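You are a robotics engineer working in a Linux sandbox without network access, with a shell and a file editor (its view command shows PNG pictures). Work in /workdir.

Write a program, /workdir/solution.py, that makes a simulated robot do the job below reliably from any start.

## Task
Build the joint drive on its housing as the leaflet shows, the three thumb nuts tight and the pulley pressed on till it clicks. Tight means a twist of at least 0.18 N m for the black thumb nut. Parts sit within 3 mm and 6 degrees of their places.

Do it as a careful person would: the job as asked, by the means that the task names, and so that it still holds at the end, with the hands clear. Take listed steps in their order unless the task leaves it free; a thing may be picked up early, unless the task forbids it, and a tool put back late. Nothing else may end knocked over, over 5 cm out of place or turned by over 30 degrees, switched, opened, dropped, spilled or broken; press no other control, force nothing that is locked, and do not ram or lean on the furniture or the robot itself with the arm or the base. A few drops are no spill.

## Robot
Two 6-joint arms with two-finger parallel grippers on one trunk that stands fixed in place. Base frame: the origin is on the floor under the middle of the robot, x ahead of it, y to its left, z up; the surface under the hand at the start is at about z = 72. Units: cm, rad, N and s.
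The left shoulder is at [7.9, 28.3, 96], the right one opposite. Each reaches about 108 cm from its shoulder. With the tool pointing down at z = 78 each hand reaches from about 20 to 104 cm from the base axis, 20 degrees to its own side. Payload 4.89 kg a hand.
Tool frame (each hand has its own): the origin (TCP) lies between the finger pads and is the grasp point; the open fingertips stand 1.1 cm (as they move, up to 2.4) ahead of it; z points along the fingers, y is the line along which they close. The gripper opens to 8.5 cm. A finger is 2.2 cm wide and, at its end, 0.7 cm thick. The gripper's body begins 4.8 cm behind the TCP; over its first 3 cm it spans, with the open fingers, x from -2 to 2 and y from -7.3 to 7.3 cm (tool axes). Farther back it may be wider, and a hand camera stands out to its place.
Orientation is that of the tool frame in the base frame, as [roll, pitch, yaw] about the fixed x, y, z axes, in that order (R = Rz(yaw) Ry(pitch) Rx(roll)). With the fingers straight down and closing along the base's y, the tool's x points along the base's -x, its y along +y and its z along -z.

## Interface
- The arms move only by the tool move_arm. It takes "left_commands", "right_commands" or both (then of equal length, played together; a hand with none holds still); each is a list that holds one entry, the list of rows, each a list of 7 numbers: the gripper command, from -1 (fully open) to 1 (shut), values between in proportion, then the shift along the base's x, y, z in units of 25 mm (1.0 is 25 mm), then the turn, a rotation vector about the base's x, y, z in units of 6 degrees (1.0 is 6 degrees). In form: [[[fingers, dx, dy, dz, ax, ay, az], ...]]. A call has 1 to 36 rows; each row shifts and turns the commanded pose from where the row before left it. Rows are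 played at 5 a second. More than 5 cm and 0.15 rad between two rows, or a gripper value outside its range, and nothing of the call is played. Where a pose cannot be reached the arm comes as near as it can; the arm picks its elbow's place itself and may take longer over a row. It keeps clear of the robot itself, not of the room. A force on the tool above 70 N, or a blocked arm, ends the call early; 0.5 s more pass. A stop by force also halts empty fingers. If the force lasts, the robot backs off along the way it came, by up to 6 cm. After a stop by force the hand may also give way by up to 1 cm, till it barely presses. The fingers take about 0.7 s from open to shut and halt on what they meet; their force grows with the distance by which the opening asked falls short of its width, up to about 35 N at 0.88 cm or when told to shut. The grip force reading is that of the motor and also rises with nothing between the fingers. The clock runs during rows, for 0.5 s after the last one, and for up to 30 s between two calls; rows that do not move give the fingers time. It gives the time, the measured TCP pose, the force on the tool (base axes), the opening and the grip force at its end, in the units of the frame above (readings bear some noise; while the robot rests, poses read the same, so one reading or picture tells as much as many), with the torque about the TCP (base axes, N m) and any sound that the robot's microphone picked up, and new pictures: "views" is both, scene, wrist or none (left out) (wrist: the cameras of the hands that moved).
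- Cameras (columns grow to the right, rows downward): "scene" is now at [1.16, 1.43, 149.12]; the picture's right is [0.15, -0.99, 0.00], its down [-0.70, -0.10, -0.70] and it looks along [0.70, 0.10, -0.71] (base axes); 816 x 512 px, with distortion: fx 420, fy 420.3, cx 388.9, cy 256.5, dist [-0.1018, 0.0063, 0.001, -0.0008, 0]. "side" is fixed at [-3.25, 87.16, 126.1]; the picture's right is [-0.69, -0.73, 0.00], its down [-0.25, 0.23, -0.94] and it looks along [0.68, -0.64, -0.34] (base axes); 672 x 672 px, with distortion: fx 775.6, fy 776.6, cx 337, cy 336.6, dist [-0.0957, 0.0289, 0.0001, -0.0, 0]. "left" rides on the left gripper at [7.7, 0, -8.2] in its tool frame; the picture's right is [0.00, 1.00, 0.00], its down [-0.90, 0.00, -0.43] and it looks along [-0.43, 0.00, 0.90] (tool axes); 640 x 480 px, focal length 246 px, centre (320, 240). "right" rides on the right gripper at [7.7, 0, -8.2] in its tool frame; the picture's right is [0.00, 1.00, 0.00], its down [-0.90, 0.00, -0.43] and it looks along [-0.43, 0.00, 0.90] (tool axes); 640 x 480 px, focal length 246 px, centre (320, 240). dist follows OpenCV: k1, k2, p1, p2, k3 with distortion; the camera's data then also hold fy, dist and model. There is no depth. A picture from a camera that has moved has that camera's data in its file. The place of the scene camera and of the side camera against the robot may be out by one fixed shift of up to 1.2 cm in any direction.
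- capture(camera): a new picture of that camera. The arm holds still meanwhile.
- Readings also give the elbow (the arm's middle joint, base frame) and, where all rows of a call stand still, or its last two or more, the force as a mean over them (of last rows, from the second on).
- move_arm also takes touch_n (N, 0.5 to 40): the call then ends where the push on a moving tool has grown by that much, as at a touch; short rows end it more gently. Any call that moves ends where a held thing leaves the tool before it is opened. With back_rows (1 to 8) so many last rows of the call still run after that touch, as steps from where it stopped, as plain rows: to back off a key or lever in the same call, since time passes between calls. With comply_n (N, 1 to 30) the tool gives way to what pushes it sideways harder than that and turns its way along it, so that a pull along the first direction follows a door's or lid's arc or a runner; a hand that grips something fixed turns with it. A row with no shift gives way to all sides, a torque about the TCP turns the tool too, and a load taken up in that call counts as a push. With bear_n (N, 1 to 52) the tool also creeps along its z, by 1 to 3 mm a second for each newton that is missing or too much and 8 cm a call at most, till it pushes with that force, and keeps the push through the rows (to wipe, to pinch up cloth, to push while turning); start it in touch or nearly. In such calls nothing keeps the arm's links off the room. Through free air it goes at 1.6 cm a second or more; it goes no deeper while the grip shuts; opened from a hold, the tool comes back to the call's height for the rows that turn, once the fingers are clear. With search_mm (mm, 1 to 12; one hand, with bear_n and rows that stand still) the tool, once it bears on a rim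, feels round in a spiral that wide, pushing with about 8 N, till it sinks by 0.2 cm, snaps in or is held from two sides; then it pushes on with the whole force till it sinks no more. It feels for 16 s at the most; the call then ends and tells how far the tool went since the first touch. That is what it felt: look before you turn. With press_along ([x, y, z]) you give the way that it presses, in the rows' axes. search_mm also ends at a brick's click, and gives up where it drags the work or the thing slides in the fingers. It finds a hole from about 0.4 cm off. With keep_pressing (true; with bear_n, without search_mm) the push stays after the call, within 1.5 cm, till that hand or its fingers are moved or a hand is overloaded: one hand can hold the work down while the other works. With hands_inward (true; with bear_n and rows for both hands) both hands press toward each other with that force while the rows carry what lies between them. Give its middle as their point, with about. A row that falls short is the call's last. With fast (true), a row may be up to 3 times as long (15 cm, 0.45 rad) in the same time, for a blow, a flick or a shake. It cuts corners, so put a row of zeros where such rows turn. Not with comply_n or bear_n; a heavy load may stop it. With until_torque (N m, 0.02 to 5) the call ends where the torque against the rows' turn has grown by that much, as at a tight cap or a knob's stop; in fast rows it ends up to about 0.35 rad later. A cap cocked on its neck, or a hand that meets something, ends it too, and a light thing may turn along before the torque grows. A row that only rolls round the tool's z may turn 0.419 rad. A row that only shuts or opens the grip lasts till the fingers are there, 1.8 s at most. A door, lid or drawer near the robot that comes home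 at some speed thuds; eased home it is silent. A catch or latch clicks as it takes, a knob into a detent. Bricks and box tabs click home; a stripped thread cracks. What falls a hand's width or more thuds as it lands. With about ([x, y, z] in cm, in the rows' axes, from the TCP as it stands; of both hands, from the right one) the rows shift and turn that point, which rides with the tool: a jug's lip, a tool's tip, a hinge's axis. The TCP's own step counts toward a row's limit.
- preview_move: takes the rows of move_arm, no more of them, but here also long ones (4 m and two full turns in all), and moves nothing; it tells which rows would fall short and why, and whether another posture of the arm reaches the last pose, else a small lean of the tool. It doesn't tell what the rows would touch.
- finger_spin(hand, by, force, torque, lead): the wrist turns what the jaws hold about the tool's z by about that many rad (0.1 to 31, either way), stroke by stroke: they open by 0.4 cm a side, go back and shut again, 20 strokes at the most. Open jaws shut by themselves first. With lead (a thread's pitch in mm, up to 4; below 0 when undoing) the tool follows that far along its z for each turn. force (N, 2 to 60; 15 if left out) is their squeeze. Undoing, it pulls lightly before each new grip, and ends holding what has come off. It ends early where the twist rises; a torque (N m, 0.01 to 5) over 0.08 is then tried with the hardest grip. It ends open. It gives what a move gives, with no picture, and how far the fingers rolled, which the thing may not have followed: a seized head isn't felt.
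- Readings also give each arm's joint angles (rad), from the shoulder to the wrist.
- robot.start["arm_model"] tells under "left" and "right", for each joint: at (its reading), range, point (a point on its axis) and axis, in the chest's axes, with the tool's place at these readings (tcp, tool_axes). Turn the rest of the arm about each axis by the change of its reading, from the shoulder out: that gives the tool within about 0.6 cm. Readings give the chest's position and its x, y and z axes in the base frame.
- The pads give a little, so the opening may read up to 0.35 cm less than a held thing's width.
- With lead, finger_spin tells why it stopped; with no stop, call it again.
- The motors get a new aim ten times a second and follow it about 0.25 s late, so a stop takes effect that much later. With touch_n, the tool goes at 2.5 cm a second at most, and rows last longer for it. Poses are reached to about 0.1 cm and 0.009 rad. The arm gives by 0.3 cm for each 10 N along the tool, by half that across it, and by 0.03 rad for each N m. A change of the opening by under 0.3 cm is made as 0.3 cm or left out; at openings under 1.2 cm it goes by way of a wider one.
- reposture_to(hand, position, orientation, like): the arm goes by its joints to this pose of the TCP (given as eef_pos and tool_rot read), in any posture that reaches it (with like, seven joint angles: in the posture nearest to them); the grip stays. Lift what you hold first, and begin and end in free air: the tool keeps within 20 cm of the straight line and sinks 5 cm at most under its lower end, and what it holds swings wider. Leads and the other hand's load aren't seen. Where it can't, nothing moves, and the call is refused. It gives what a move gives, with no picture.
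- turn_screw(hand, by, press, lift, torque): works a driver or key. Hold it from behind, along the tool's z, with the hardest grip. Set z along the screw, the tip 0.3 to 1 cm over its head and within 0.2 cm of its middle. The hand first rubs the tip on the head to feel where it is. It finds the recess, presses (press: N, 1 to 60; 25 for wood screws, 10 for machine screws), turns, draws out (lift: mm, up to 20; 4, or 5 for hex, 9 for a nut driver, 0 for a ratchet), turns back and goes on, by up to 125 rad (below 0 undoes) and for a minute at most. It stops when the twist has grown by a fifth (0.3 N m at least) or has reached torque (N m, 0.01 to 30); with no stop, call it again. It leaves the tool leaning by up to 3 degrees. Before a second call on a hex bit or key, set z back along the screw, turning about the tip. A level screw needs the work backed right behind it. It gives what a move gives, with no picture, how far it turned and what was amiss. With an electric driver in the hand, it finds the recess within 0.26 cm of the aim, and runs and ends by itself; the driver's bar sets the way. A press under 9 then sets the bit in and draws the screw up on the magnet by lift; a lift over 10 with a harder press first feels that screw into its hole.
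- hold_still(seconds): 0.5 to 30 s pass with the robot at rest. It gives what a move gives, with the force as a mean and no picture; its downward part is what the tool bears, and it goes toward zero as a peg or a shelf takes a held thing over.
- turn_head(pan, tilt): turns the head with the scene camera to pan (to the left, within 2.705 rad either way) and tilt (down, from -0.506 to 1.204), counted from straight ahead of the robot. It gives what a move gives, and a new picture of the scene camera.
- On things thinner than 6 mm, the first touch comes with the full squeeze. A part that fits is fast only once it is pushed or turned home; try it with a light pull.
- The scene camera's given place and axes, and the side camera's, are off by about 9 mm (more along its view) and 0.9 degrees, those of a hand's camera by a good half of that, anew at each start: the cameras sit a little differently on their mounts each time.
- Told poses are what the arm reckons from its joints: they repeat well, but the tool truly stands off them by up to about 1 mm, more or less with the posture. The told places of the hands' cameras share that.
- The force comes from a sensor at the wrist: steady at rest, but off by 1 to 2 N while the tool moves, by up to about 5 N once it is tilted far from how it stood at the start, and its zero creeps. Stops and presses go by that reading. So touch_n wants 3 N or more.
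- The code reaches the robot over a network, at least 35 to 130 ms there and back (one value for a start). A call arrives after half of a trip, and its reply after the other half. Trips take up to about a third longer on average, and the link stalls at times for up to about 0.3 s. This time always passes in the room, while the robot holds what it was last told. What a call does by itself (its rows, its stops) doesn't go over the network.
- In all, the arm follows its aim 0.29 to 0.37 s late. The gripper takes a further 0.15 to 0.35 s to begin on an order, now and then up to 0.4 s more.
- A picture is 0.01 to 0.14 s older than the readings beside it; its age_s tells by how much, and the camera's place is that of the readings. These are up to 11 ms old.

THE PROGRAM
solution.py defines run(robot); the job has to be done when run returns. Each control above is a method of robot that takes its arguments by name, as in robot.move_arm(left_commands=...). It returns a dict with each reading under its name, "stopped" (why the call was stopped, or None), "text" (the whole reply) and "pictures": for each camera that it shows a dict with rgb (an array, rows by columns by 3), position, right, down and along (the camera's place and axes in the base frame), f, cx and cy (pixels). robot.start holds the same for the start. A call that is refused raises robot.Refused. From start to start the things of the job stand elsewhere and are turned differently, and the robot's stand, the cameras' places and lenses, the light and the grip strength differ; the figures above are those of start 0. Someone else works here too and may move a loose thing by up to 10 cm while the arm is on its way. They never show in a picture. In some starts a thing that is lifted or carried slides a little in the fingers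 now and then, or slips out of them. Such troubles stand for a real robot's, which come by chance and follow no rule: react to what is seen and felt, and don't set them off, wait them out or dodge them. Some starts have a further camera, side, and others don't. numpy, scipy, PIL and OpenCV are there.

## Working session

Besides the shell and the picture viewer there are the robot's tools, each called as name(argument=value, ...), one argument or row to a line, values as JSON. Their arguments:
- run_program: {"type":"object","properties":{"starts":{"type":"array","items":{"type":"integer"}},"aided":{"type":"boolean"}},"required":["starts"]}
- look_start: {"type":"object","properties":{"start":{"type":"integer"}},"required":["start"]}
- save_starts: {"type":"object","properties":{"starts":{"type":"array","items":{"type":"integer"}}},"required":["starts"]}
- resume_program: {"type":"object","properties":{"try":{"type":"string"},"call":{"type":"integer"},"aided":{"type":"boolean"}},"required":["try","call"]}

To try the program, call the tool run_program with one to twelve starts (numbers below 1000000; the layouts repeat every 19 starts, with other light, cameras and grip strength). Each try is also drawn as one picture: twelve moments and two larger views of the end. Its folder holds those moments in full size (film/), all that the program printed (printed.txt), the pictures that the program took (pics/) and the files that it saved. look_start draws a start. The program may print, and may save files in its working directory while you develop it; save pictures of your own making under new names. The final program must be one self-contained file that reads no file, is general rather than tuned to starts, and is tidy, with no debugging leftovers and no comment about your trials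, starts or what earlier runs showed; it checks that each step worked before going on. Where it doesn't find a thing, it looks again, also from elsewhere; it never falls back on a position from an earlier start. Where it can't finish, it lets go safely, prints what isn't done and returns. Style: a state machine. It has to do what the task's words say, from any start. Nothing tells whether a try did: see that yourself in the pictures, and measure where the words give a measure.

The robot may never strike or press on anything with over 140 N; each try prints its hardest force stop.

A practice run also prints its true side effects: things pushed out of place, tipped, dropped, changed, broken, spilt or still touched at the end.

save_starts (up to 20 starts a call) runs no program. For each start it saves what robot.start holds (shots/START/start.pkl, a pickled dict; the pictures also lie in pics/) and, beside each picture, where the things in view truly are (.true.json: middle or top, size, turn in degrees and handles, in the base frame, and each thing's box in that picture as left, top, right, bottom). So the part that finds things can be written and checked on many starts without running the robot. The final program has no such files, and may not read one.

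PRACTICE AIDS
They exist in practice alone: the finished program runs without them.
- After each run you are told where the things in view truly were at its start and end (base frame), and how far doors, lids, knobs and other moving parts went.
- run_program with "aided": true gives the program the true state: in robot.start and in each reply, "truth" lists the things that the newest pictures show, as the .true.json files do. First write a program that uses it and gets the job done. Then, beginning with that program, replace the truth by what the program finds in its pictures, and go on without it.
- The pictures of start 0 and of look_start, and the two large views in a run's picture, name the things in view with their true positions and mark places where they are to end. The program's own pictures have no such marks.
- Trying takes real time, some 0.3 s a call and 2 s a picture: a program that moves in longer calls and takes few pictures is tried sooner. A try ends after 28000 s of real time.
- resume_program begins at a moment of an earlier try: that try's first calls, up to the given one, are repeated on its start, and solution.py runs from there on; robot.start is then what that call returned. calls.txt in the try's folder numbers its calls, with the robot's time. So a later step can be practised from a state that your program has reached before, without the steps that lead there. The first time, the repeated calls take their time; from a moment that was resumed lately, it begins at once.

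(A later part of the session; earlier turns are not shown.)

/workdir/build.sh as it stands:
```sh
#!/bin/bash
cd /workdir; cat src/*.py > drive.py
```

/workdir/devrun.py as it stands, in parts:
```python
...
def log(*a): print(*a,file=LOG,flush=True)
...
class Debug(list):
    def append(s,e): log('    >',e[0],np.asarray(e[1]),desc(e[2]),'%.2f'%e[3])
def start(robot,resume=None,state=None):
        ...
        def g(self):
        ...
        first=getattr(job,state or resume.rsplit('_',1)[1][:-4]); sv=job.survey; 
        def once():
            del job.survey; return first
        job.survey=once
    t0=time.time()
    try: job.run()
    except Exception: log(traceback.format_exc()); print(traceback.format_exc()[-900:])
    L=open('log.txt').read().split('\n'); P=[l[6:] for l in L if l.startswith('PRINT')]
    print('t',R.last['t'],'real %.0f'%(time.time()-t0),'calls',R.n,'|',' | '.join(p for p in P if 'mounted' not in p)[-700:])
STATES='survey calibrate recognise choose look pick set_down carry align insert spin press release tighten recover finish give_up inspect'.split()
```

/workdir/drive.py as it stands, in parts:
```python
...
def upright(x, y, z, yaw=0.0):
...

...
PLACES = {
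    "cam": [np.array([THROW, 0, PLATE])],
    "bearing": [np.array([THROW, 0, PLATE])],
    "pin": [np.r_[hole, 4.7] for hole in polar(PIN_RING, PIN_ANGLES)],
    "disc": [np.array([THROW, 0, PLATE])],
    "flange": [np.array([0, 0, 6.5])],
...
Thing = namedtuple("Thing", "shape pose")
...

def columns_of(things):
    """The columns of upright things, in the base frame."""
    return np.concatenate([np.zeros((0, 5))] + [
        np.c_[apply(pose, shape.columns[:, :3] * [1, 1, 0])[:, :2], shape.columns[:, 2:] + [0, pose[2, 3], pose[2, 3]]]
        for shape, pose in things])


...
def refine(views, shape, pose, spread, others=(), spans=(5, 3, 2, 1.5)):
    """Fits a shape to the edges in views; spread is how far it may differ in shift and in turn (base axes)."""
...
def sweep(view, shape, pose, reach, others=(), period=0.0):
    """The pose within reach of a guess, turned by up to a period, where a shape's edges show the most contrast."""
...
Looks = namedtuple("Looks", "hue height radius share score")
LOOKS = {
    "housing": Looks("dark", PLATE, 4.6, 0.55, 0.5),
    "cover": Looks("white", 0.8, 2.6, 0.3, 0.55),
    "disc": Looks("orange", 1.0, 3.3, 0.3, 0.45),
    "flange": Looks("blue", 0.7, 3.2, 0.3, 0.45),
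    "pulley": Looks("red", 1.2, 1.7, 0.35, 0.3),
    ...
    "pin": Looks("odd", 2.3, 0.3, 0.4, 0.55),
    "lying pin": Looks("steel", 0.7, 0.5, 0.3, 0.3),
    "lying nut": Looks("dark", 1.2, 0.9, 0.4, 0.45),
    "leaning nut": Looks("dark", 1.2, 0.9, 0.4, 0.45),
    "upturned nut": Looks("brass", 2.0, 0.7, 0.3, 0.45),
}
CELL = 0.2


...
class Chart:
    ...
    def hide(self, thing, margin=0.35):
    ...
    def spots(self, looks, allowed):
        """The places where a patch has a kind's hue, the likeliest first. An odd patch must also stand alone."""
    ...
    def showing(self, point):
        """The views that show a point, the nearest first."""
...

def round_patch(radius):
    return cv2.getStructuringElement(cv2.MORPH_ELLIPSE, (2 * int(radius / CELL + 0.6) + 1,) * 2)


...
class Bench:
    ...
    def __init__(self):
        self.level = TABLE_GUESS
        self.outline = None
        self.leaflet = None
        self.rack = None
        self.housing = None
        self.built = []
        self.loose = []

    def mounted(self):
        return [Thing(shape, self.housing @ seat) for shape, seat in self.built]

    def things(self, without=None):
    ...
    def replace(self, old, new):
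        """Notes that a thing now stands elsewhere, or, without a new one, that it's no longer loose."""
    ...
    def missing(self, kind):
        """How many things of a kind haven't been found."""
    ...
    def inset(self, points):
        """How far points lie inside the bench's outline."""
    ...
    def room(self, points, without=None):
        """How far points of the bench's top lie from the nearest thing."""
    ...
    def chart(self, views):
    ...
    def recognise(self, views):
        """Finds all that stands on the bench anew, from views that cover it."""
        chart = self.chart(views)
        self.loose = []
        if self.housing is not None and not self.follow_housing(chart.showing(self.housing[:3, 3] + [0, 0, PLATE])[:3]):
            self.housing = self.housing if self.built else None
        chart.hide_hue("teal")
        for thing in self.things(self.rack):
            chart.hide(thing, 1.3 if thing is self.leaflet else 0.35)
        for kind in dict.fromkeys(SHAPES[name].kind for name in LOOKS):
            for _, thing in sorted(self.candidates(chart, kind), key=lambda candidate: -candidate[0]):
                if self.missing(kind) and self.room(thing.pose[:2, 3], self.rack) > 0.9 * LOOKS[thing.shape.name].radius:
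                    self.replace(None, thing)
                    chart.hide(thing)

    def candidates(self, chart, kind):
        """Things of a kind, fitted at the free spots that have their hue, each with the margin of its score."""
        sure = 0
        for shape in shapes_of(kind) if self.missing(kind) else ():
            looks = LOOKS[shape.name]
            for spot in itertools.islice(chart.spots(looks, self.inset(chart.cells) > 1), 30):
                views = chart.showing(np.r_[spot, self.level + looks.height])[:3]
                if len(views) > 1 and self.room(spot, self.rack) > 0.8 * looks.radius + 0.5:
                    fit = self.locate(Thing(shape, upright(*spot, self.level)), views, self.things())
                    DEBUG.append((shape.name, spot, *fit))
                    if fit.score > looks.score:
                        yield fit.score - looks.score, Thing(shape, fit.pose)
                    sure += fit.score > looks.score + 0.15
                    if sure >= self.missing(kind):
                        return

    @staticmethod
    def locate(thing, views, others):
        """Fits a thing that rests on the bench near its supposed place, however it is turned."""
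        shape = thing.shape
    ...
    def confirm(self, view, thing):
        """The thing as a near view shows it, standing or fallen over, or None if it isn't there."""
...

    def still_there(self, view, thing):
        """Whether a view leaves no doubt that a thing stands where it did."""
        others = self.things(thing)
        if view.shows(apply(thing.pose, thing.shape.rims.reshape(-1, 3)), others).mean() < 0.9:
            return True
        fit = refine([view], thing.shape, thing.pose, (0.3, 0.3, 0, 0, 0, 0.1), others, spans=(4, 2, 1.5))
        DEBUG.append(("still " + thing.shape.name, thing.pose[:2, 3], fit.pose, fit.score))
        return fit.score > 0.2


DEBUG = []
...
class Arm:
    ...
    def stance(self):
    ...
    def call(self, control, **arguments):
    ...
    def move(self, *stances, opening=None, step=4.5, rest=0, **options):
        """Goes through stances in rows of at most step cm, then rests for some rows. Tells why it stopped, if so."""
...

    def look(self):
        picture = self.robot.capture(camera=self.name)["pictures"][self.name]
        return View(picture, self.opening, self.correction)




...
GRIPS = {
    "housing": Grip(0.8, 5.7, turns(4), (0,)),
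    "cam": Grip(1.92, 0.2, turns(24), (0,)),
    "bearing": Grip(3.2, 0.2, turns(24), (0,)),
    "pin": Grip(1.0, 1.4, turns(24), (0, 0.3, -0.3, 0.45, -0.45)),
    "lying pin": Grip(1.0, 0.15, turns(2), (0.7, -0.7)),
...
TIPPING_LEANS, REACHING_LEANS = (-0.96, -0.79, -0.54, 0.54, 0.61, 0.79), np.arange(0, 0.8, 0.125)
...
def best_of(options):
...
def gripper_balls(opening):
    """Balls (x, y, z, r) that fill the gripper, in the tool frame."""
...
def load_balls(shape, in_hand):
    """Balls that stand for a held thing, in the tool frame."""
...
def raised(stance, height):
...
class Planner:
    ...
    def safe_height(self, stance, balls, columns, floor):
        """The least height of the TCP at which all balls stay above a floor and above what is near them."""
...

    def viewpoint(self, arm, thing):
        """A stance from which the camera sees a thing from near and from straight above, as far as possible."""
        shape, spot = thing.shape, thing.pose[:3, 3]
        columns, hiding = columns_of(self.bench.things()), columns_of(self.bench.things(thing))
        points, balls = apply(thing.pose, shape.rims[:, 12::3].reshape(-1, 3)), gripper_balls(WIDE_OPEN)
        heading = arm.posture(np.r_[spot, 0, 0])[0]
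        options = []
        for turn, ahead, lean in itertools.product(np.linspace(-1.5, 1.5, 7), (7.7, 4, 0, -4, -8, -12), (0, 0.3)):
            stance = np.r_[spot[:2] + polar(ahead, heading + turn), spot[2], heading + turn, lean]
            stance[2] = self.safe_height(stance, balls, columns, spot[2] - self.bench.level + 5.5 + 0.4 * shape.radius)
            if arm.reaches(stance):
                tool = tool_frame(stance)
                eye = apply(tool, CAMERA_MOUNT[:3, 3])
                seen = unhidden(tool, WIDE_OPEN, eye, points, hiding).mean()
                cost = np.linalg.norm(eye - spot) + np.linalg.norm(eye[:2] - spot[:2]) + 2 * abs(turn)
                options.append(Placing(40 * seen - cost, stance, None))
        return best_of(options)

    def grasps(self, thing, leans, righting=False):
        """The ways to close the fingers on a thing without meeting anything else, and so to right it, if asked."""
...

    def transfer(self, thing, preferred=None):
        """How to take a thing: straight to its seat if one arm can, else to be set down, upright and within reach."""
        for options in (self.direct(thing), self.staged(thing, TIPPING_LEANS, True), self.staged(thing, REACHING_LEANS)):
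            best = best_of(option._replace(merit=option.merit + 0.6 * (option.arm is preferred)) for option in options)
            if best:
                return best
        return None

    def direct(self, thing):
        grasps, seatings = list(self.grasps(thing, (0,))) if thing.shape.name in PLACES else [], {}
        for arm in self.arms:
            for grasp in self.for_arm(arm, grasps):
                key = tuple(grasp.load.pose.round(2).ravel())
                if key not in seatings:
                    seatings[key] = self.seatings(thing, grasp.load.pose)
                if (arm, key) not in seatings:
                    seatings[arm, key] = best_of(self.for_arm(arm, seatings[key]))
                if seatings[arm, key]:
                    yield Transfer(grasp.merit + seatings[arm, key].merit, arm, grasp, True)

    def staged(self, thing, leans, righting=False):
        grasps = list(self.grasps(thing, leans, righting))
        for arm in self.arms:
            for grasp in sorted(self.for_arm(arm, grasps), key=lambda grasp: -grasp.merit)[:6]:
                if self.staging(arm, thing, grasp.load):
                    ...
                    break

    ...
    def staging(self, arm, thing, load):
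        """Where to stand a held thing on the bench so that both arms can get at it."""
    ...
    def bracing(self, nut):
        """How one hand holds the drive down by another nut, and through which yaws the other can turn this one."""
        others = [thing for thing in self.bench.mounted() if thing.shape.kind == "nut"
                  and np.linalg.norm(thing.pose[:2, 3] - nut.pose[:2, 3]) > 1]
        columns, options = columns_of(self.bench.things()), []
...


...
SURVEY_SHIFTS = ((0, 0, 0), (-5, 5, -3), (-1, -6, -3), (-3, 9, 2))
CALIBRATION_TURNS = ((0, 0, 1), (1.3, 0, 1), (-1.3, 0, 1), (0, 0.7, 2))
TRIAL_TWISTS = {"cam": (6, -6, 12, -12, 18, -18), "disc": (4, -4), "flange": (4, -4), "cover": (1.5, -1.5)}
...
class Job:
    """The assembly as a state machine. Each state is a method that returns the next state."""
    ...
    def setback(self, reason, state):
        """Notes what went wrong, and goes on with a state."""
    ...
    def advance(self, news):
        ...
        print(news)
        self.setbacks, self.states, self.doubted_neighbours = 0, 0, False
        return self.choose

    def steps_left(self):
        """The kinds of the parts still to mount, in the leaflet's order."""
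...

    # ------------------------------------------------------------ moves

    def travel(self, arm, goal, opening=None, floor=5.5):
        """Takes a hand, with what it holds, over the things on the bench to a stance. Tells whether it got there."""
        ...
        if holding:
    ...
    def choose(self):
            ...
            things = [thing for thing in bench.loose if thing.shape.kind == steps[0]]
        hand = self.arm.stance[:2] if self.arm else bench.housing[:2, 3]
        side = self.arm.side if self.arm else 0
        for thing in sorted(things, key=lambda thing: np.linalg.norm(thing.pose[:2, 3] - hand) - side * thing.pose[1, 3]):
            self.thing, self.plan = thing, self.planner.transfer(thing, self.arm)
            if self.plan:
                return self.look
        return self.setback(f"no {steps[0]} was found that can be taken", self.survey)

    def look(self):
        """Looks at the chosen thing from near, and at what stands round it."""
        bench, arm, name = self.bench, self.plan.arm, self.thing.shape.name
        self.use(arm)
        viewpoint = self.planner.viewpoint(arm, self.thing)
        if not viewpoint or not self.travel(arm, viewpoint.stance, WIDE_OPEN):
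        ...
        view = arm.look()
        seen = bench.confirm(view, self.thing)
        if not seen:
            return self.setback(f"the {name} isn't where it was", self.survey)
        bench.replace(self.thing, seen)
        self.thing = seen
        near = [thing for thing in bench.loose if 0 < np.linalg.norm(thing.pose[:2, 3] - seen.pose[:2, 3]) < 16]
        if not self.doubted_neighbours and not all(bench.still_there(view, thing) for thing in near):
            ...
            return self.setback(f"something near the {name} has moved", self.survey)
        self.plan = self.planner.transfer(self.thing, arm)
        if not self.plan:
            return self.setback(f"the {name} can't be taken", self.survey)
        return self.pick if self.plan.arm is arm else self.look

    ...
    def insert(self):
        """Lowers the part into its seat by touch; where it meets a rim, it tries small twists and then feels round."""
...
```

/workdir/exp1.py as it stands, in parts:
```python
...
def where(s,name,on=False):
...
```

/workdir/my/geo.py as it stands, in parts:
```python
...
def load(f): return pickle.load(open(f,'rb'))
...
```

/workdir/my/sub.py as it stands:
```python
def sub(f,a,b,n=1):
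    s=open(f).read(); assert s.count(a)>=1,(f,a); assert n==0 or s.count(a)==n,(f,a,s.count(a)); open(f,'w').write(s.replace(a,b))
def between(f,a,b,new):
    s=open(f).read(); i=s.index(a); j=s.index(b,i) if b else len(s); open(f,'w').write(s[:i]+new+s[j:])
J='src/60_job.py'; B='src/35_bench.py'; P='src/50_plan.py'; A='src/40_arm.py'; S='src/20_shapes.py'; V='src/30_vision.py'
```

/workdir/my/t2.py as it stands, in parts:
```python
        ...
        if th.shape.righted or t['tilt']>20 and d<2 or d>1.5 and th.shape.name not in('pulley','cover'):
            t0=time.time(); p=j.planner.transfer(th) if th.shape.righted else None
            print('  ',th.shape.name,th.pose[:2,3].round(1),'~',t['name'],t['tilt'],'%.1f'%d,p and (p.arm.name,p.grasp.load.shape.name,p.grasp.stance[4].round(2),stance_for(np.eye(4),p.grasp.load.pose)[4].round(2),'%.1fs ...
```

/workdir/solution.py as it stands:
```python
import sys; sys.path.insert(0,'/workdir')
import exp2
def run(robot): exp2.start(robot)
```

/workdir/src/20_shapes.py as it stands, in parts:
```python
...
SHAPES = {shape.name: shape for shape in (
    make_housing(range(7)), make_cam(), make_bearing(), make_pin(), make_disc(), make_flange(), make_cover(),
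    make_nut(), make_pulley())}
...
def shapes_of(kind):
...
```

```bash
cd /workdir && cat > my/e4.py <<'E'
import sys; sys.path.insert(0,'my')
from sub import *
between(B,'        for kind in dict.fromkeys(','    def still_there','''        for kind in dict.fromkeys(SHAPES[name].kind for name in LOOKS):
            for _, thing in sorted(self.candidates(chart, kind), key=lambda candidate: -candidate.margin):
                if self.missing(kind) and self.room(thing.pose[:2, 3], self.rack) > 0.9 * LOOKS[thing.shape.name].radius:
                    self.replace(None, thing)
                    chart.hide(thing)

    def candidates(self, chart, kind):
        """What is found of a kind at the free spots that have one of its hues."""
        sure = []
        for shape in shapes_of(kind) if self.missing(kind) else ():
            looks = LOOKS[shape.name]
            for spot in itertools.islice(chart.spots(looks, self.inset(chart.cells) > 1), 30):
                views = chart.showing(np.r_[spot, self.level + looks.height])[:3]
                if (len(views) < 2 or self.room(spot, self.rack) < 0.8 * looks.radius + 0.5 * (looks.hue == "odd")
                        or any(np.linalg.norm(spot - other) < shape.radius for other in sure)):
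                    continue
                candidate = identify(Thing(shape, upright(*spot, self.level)), views, self.things())
                if candidate.margin > 0:
                    yield candidate
                if candidate.margin > SURE_MARGIN:
                    sure.append(candidate.thing.pose[:2, 3])
                if len(sure) >= self.missing(kind):
                    return

''')
sub(B,'''def round_patch(radius):''','''def identify(thing, views, others, least_score=0.0):
    """Fits a part near its supposed place, however it is turned; as one that has fallen over, if that fits better."""
    candidates = []
    for shape in sorted(shapes_of(thing.shape.kind), key=lambda shape: shape is not thing.shape):
        pose = sweep(views[0], shape, thing.pose, 0.5 + 0.25 * shape.radius, others, shape.symmetry)
        fit = refine(views, shape, pose, (1, 1, 0, 0, 0, 0.3), others, spans=(3, 2, 1.5))
        DEBUG.append((("top " if least_score else "") + shape.name, thing.pose[:2, 3], *fit))
        candidates.append(Candidate(fit.score - max(LOOKS[shape.name].score, least_score), Thing(shape, fit.pose)))
        if candidates[-1].margin > SURE_MARGIN:
            break
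    return max(candidates, key=lambda candidate: candidate.margin)


def round_patch(radius):''')
sub(B,'''CELL = 0.2
''','''SURE_MARGIN = 0.15
CELL = 0.2

Candidate = namedtuple("Candidate", "margin thing")
''')
between(B,'    "lying pin": Looks','    "upturned nut": Looks','''    "lying pin": Looks("steel", 0.7, 0.5, 0.3, 0.38),
    "lying nut": Looks("dark", 1.4, 0.6, 0.35, 0.45),
    "leaning nut": Looks("dark", 1.2, 0.9, 0.4, 0.5),
''')
sub(J,'''        seen = bench.confirm(view, self.thing)
        if not seen:
''','''        margin, seen = identify(self.thing, [view], bench.things(self.thing), 0.45)
        if margin < 0:
''')
E
python my/e4.py && ./build.sh; (python my/t2.py 0 > my/o1.txt 2>&1 & python my/t2.py 1 > my/o2.txt 2>&1; wait); cat my/o1.txt my/o2.txt | sed 's/np.float64//g'; cat my/r2.py
```

```text
023_start0 3.3s missing [('disc', 1), ('flange', 1)]
   lying pin [68.6 20.9] ~ steel pin 90 0.0 None
   lying pin [61.6  7.4] ~ steel pin 90 0.1 ('left', 'pin', (0.61), (-0.96), '0.1s')
   lying pin [ 66.3 -17.6] ~ blue output flange 16 2.8 ('left', 'pin', (0.61), (-0.96), '0.0s')
023_start19 4.1s missing [('disc', 1), ('flange', 1), ('nut', 1), ('pulley', 1)]
   lying pin [77.3  2.6] ~ steel pin 90 0.2 ('right', 'pin', (0.61), (-0.96), '0.0s')
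   lying pin [63.6 15.4] ~ steel pin 90 0.9 ('left', 'pin', (0.61), (-0.96), '0.1s')
023_start23 3.0s missing [('disc', 1)]
   leaning nut [64.9 -5.1] ~ black thumb nut 62 0.4 ('left', 'nut', (0.54), (-0.53), '0.1s')
   lying nut [ 62.4 -11.3] ~ black thumb nut 90 0.4 ('left', 'nut', (0.61), (-0.96), '0.0s')
   lying nut [71.9  5.5] ~ black thumb nut 90 0.5 None
   lying pin [76.  20.3] ~ steel pin 90 0.1 ('left', 'pin', (0.61), (-0.96), '0.1s')
   lying pin [74.1 19. ] ~ steel pin 90 0.1 None
   lying pin [64.2  7.2] ~ steel pin 90 0.1 ('right', 'pin', (0.61), (-0.96), '0.1s')
023_start39 2.7s missing [('bearing', 1), ('disc', 1)]
   cam [ 66.4 -16.1] ~ brass cam 90 0.1 None
   lying pin [ 59.9 -12.7] ~ steel pin 90 0.1 ('left', 'pin', (0.61), (-0.96), '0.1s')
   lying pin [57.1 -2.3] ~ steel pin 90 0.1 None
   pin [73.7  3.9] ~ drive housing 0 6.3 None
023_start3 3.4s missing [('bearing', 1)]
   flange [ 64.  -27.4] ~ brass cam 0 5.1 None
   upturned nut [ 72.2 -21.7] ~ black thumb nut 180 0.1 ('right', 'lying nut', (0.61), (-0.96), '0.2s')
   upturned nut [72.6  6. ] ~ black thumb nut 180 0.0 ('left', 'lying nut', (0.61), (-0.96), '0.2s')
   lying pin [69.8  4.3] ~ steel pin 90 0.1 ('right', 'pin', (0.61), (-0.96), '0.1s')
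   lying pin [70.2  9.4] ~ black thumb nut 180 4.2 None
023_start20 2.5s missing [('pin', 1)]
   leaning nut [ 63.3 -25.2] ~ black thumb nut 61 0.4 ('right', 'nut', (0.54), (-0.53), '0.1s')
   cam [ 62.6 -16.9] ~ brass cam 180 0.1 None
   lying pin [87.4 11.7] ~ steel pin 90 0.1 ('left', 'pin', (0.61), (-0.96), '0.1s')
023_start38 3.1s missing [('disc', 1), ('nut', 1)]
   lying nut [73.4 -6.6] ~ black thumb nut 90 0.4 ('left', 'nut', (0.61), (-0.96), '0.0s')
   lying pin [71.3 12.1] ~ steel pin 90 0.3 ('right', 'pin', (0.61), (-0.96), '0.1s')
   lying pin [71.6 21.8] ~ steel pin 90 0.2 ('left', 'pin', (0.61), (-0.96), '0.1s')
023_start43 3.0s missing [('disc', 1)]
   lying nut [ 61.5 -17.8] ~ black thumb nut 90 0.5 ('right', 'nut', (0.61), (-0.96), '0.0s')
   lying pin [77.9 -0.4] ~ steel pin 90 0.2 ('right', 'pin', (0.61), (-0.96), '0.1s')
   lying pin [66.9 22.4] ~ steel pin 90 0.2 ('right', 'lying pin', (0.0), (0.0), '0.1s')
from dv import *
import drive
for run in sys.argv[1:]:
    cor={}
    for f in sorted(glob.glob(f'runs/{run}/*_look_*.vw'))+sorted(glob.glob(f'runs/{run}/*_release_*.vw')):
        d=load(f); cor[d['arm']]=d['correction']; lev=d['level']
        if len(cor)==2: break
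    fs=sorted(glob.glob(f'runs/{run}/*_survey_*.vw'))[:40]
    for i in range(0,len(fs)-7,8):
        V=[loadview(f,cor.get(load(f)['arm'])) for f in fs[i:i+8]]; m=V[0].meta
        b=Bench(); b.level=lev; b.housing=m['H']; b.built=[(SHAPES[n],p) for n,p in m['built']]; drive.DEBUG.clear()
        t=time.time(); b.recognise(V); T=V[-1].meta['truth']
        print(run,os.path.basename(fs[i])[:4],'%.1fs'%(time.time()-t),'missing',{n:b.missing(n) for n in LOOKS if n!='lying pin' and b.missing(n)},'pins',[(e[0][0],*np.round(e[2][:2,3]).astype(int).tolist(),round(e[3],2)) for e in drive.DEBUG if 'pin' in e[0]][:12])
```

```bash
cd /workdir && cat > my/e5.py <<'E'
import sys; sys.path.insert(0,'my')
from sub import *
sub(B,'''        self.loose = []

    def mounted''','''        self.loose = []
        self.ruled_out = []

    def mounted''')
sub(B,'''                if candidate.margin > 0:
                    yield candidate
''','''                if candidate.margin < 0 or any(apart(candidate.thing, other) < 1 for other in self.ruled_out):
                    continue
                yield candidate
''')
sub(V,'''def columns_of(things):''','''def apart(one, other):
    return np.linalg.norm(one.pose[:2, 3] - other.pose[:2, 3])


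def columns_of(things):''')
between(P,'    def transfer(','            best = best_of(option','''    def transfer(self, thing, due, preferred):
        """How to take a thing: to its seat if it is due and one arm can, else to be set down, upright and in reach."""
        for options in (self.direct(thing) if due else (), self.staged(thing, TIPPING_LEANS, True),
                        self.staged(thing, REACHING_LEANS)):
''')
sub(P,'''    def viewpoint(self, arm, thing):
        """A stance from which the camera sees a thing from near and from straight above, as far as possible."""''','''    def viewpoint(self, arm, thing, liked_turn):
        """A stance from which the camera sees a thing from near and from straight above, as far as possible."""''')
sub(P,'2 * abs(turn)\n','2 * abs(turn - liked_turn)\n')
sub(P,'''np.linalg.norm(thing.pose[:2, 3] - nut.pose[:2, 3]) > 1]''','''apart(thing, nut) > 1]''')
sub(P,'''if thing.shape.kind == "nut"
                  and apart''','''if thing.shape.kind == "nut" and apart''')
between(J,'        hand = self.arm.stance[:2] if self.arm','    def look(self):','''        hand = self.arm.stance[:2] if self.arm else bench.housing[:2, 3]
        side = self.arm.side if self.arm else 0
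        things.sort(key=lambda thing: np.linalg.norm(thing.pose[:2, 3] - hand) - side * thing.pose[1, 3])
        in_the_way = [other for thing in things for other in sorted(bench.loose, key=lambda other: apart(thing, other))
                      if 0 < apart(thing, other) < thing.shape.radius + other.shape.radius + 3]
        for self.thing in things + in_the_way:
            if self.plan_transfer(self.arm):
                return self.look
        bench.ruled_out.clear()
        return self.setback(f"no {steps[0]} was found that can be taken", self.survey)

''')
sub(J,'''    # ------------------------------------------------------------ moves
''','''    def plan_transfer(self, preferred):
        self.plan = self.planner.transfer(self.thing, self.thing.shape.name == self.steps_left()[0], preferred)
        return self.plan

    # ------------------------------------------------------------ moves
''')
sub(J,'''        self.plan = self.planner.transfer(self.thing, arm)
        if not self.plan:
''','''        if not self.plan_transfer(arm):
''')
sub(J,'''        if margin < 0:
''','''        if margin < 0:
            bench.ruled_out.append(self.thing)
''')
sub(J,'0 < np.linalg.norm(thing.pose[:2, 3] - seen.pose[:2, 3]) < 16','0 < apart(thing, seen) < 16')
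sub(J,'self.planner.viewpoint(arm, self.thing)','self.planner.viewpoint(arm, self.thing, VIEW_TURNS[self.surveys % len(VIEW_TURNS)])')
sub(J,'CALIBRATION_TURNS = ','VIEW_TURNS = (-1, 0, 1)\nCALIBRATION_TURNS = ')
sub(J,'''        self.setbacks, self.states, self.doubted_neighbours = 0, 0, False
''','''        self.setbacks, self.states, self.doubted_neighbours = 0, 0, False
        self.bench.ruled_out.clear()
''')
sub(P,'''grasps, seatings = list(self.grasps(thing, (0,))) if thing.shape.name in PLACES else [], {}''','''grasps, seatings = list(self.grasps(thing, (0,))), {}''')
sub(P,'''        grasps = list(self.grasps(thing, leans, righting))
''','''        grasps = list(self.grasps(thing, leans, righting)) if thing.shape.righted or not righting else []
''')
sub(J,'''        for self.thing in things + in_the_way:
''','''        for thing in things + in_the_way:
            self.thing = thing
''')
E
python my/e5.py && ./build.sh && cat > exp3.py <<'E'
import devrun, drive, numpy as np, math
from drive import *
from devrun import log
devrun.MAXREAL=800
def start(robot):
    rng=np.random.default_rng(int(abs(robot.start['left_eef_pos'][0])*1000))
    todo=['nut','nut','nut','pin','nut','nut','pin','nut','nut','nut']; where=[None]
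    Job.steps_left=lambda self:[todo[0],'nut']
    choose=Job.choose
    def mychoose(self):
        if where[0] is not None:
            same=[t for t in self.bench.loose if t.shape.kind==todo[0]]
            bad=[t for t in same if t.shape.righted]
            if bad:
                self.thing=bad[0]
                if self.plan_transfer(self.arm): return self.look
                log('PRINT cannot take',bad[0].shape.name)
            todo.pop(0); where[0]=None; self.setbacks=self.states=0
            if not todo: return None
        return choose(self)
    def carry(self):
        arm=self.arm; st=self.planner.staging(arm,self.thing,self.load)
        h=rng.choice([4,6,9]); d=np.array([0,4.5*np.sign(rng.normal()),0,0,0]); g=raised(st.stance,h)-d
        balls=np.r_[gripper_balls(4),load_balls(*self.load)]; cols=columns_of(self.bench.things(self.thing))
        z=max(self.planner.safe_height(g+k*d,balls,cols,h) for k in range(-1,5)); self.travel(arm,np.r_[(g-d)[:2],z,g[3:]],floor=h)
        w=1-2*(GRIPS[self.thing.shape.name].width+.6)/8.5
        rows=[[w,*(d[:3]/2.5),0,0,0] for k in range(4)]
        arm.call('move_arm',**{arm.name+'_commands':[rows]}); arm.aim=arm.pose; arm.asked_opening=8.5; self.load=None
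        arm.move(raised(arm.stance,8),rest=6); r=self.robot.capture(camera='scene')
        log('PRINT drop',self.thing.shape.name,[t['tilt'] for t in self.robot.truth if t['tilt']>5]); where[0]=1
        return self.survey
    sd=Job.set_down
    def set_down(self):
        a,b=self.thing.shape.name,self.load.shape.name; r=sd(self)
        if self.thing.shape.righted: self.robot.capture(camera='scene'); log('PRINT',a,'->',b,[t['tilt'] for t in self.robot.truth if t['tilt']>5])
        return r
    Job.choose=mychoose; Job.carry=carry; Job.set_down=set_down
    devrun.start(robot)
E
sed -i 's/exp2/exp3/g' solution.py; sed -i "s/' | '.join(p for p in P if 'mounted' not in p)\[-700:\]/' | '.join(p for p in P if 'mounted' not in p)[-900:]/" devrun.py; sed -i 's/j.planner.transfer(th)/j.planner.transfer(th,False,None)/' my/t2.py; python my/t2.py 1 | head -4
```

```text
023_start3 3.1s missing [('bearing', 1)]
   flange [ 64.  -27.4] ~ brass cam 0 5.1 None
   upturned nut [ 72.2 -21.7] ~ black thumb nut 180 0.1 ('right', 'lying nut', np.float64(0.61), np.float64(-0.96), '0.2s')
   upturned nut [72.6  6. ] ~ black thumb nut 180 0.0 ('left', 'lying nut', np.float64(0.61), np.float64(-0.96), '0.2s')
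```

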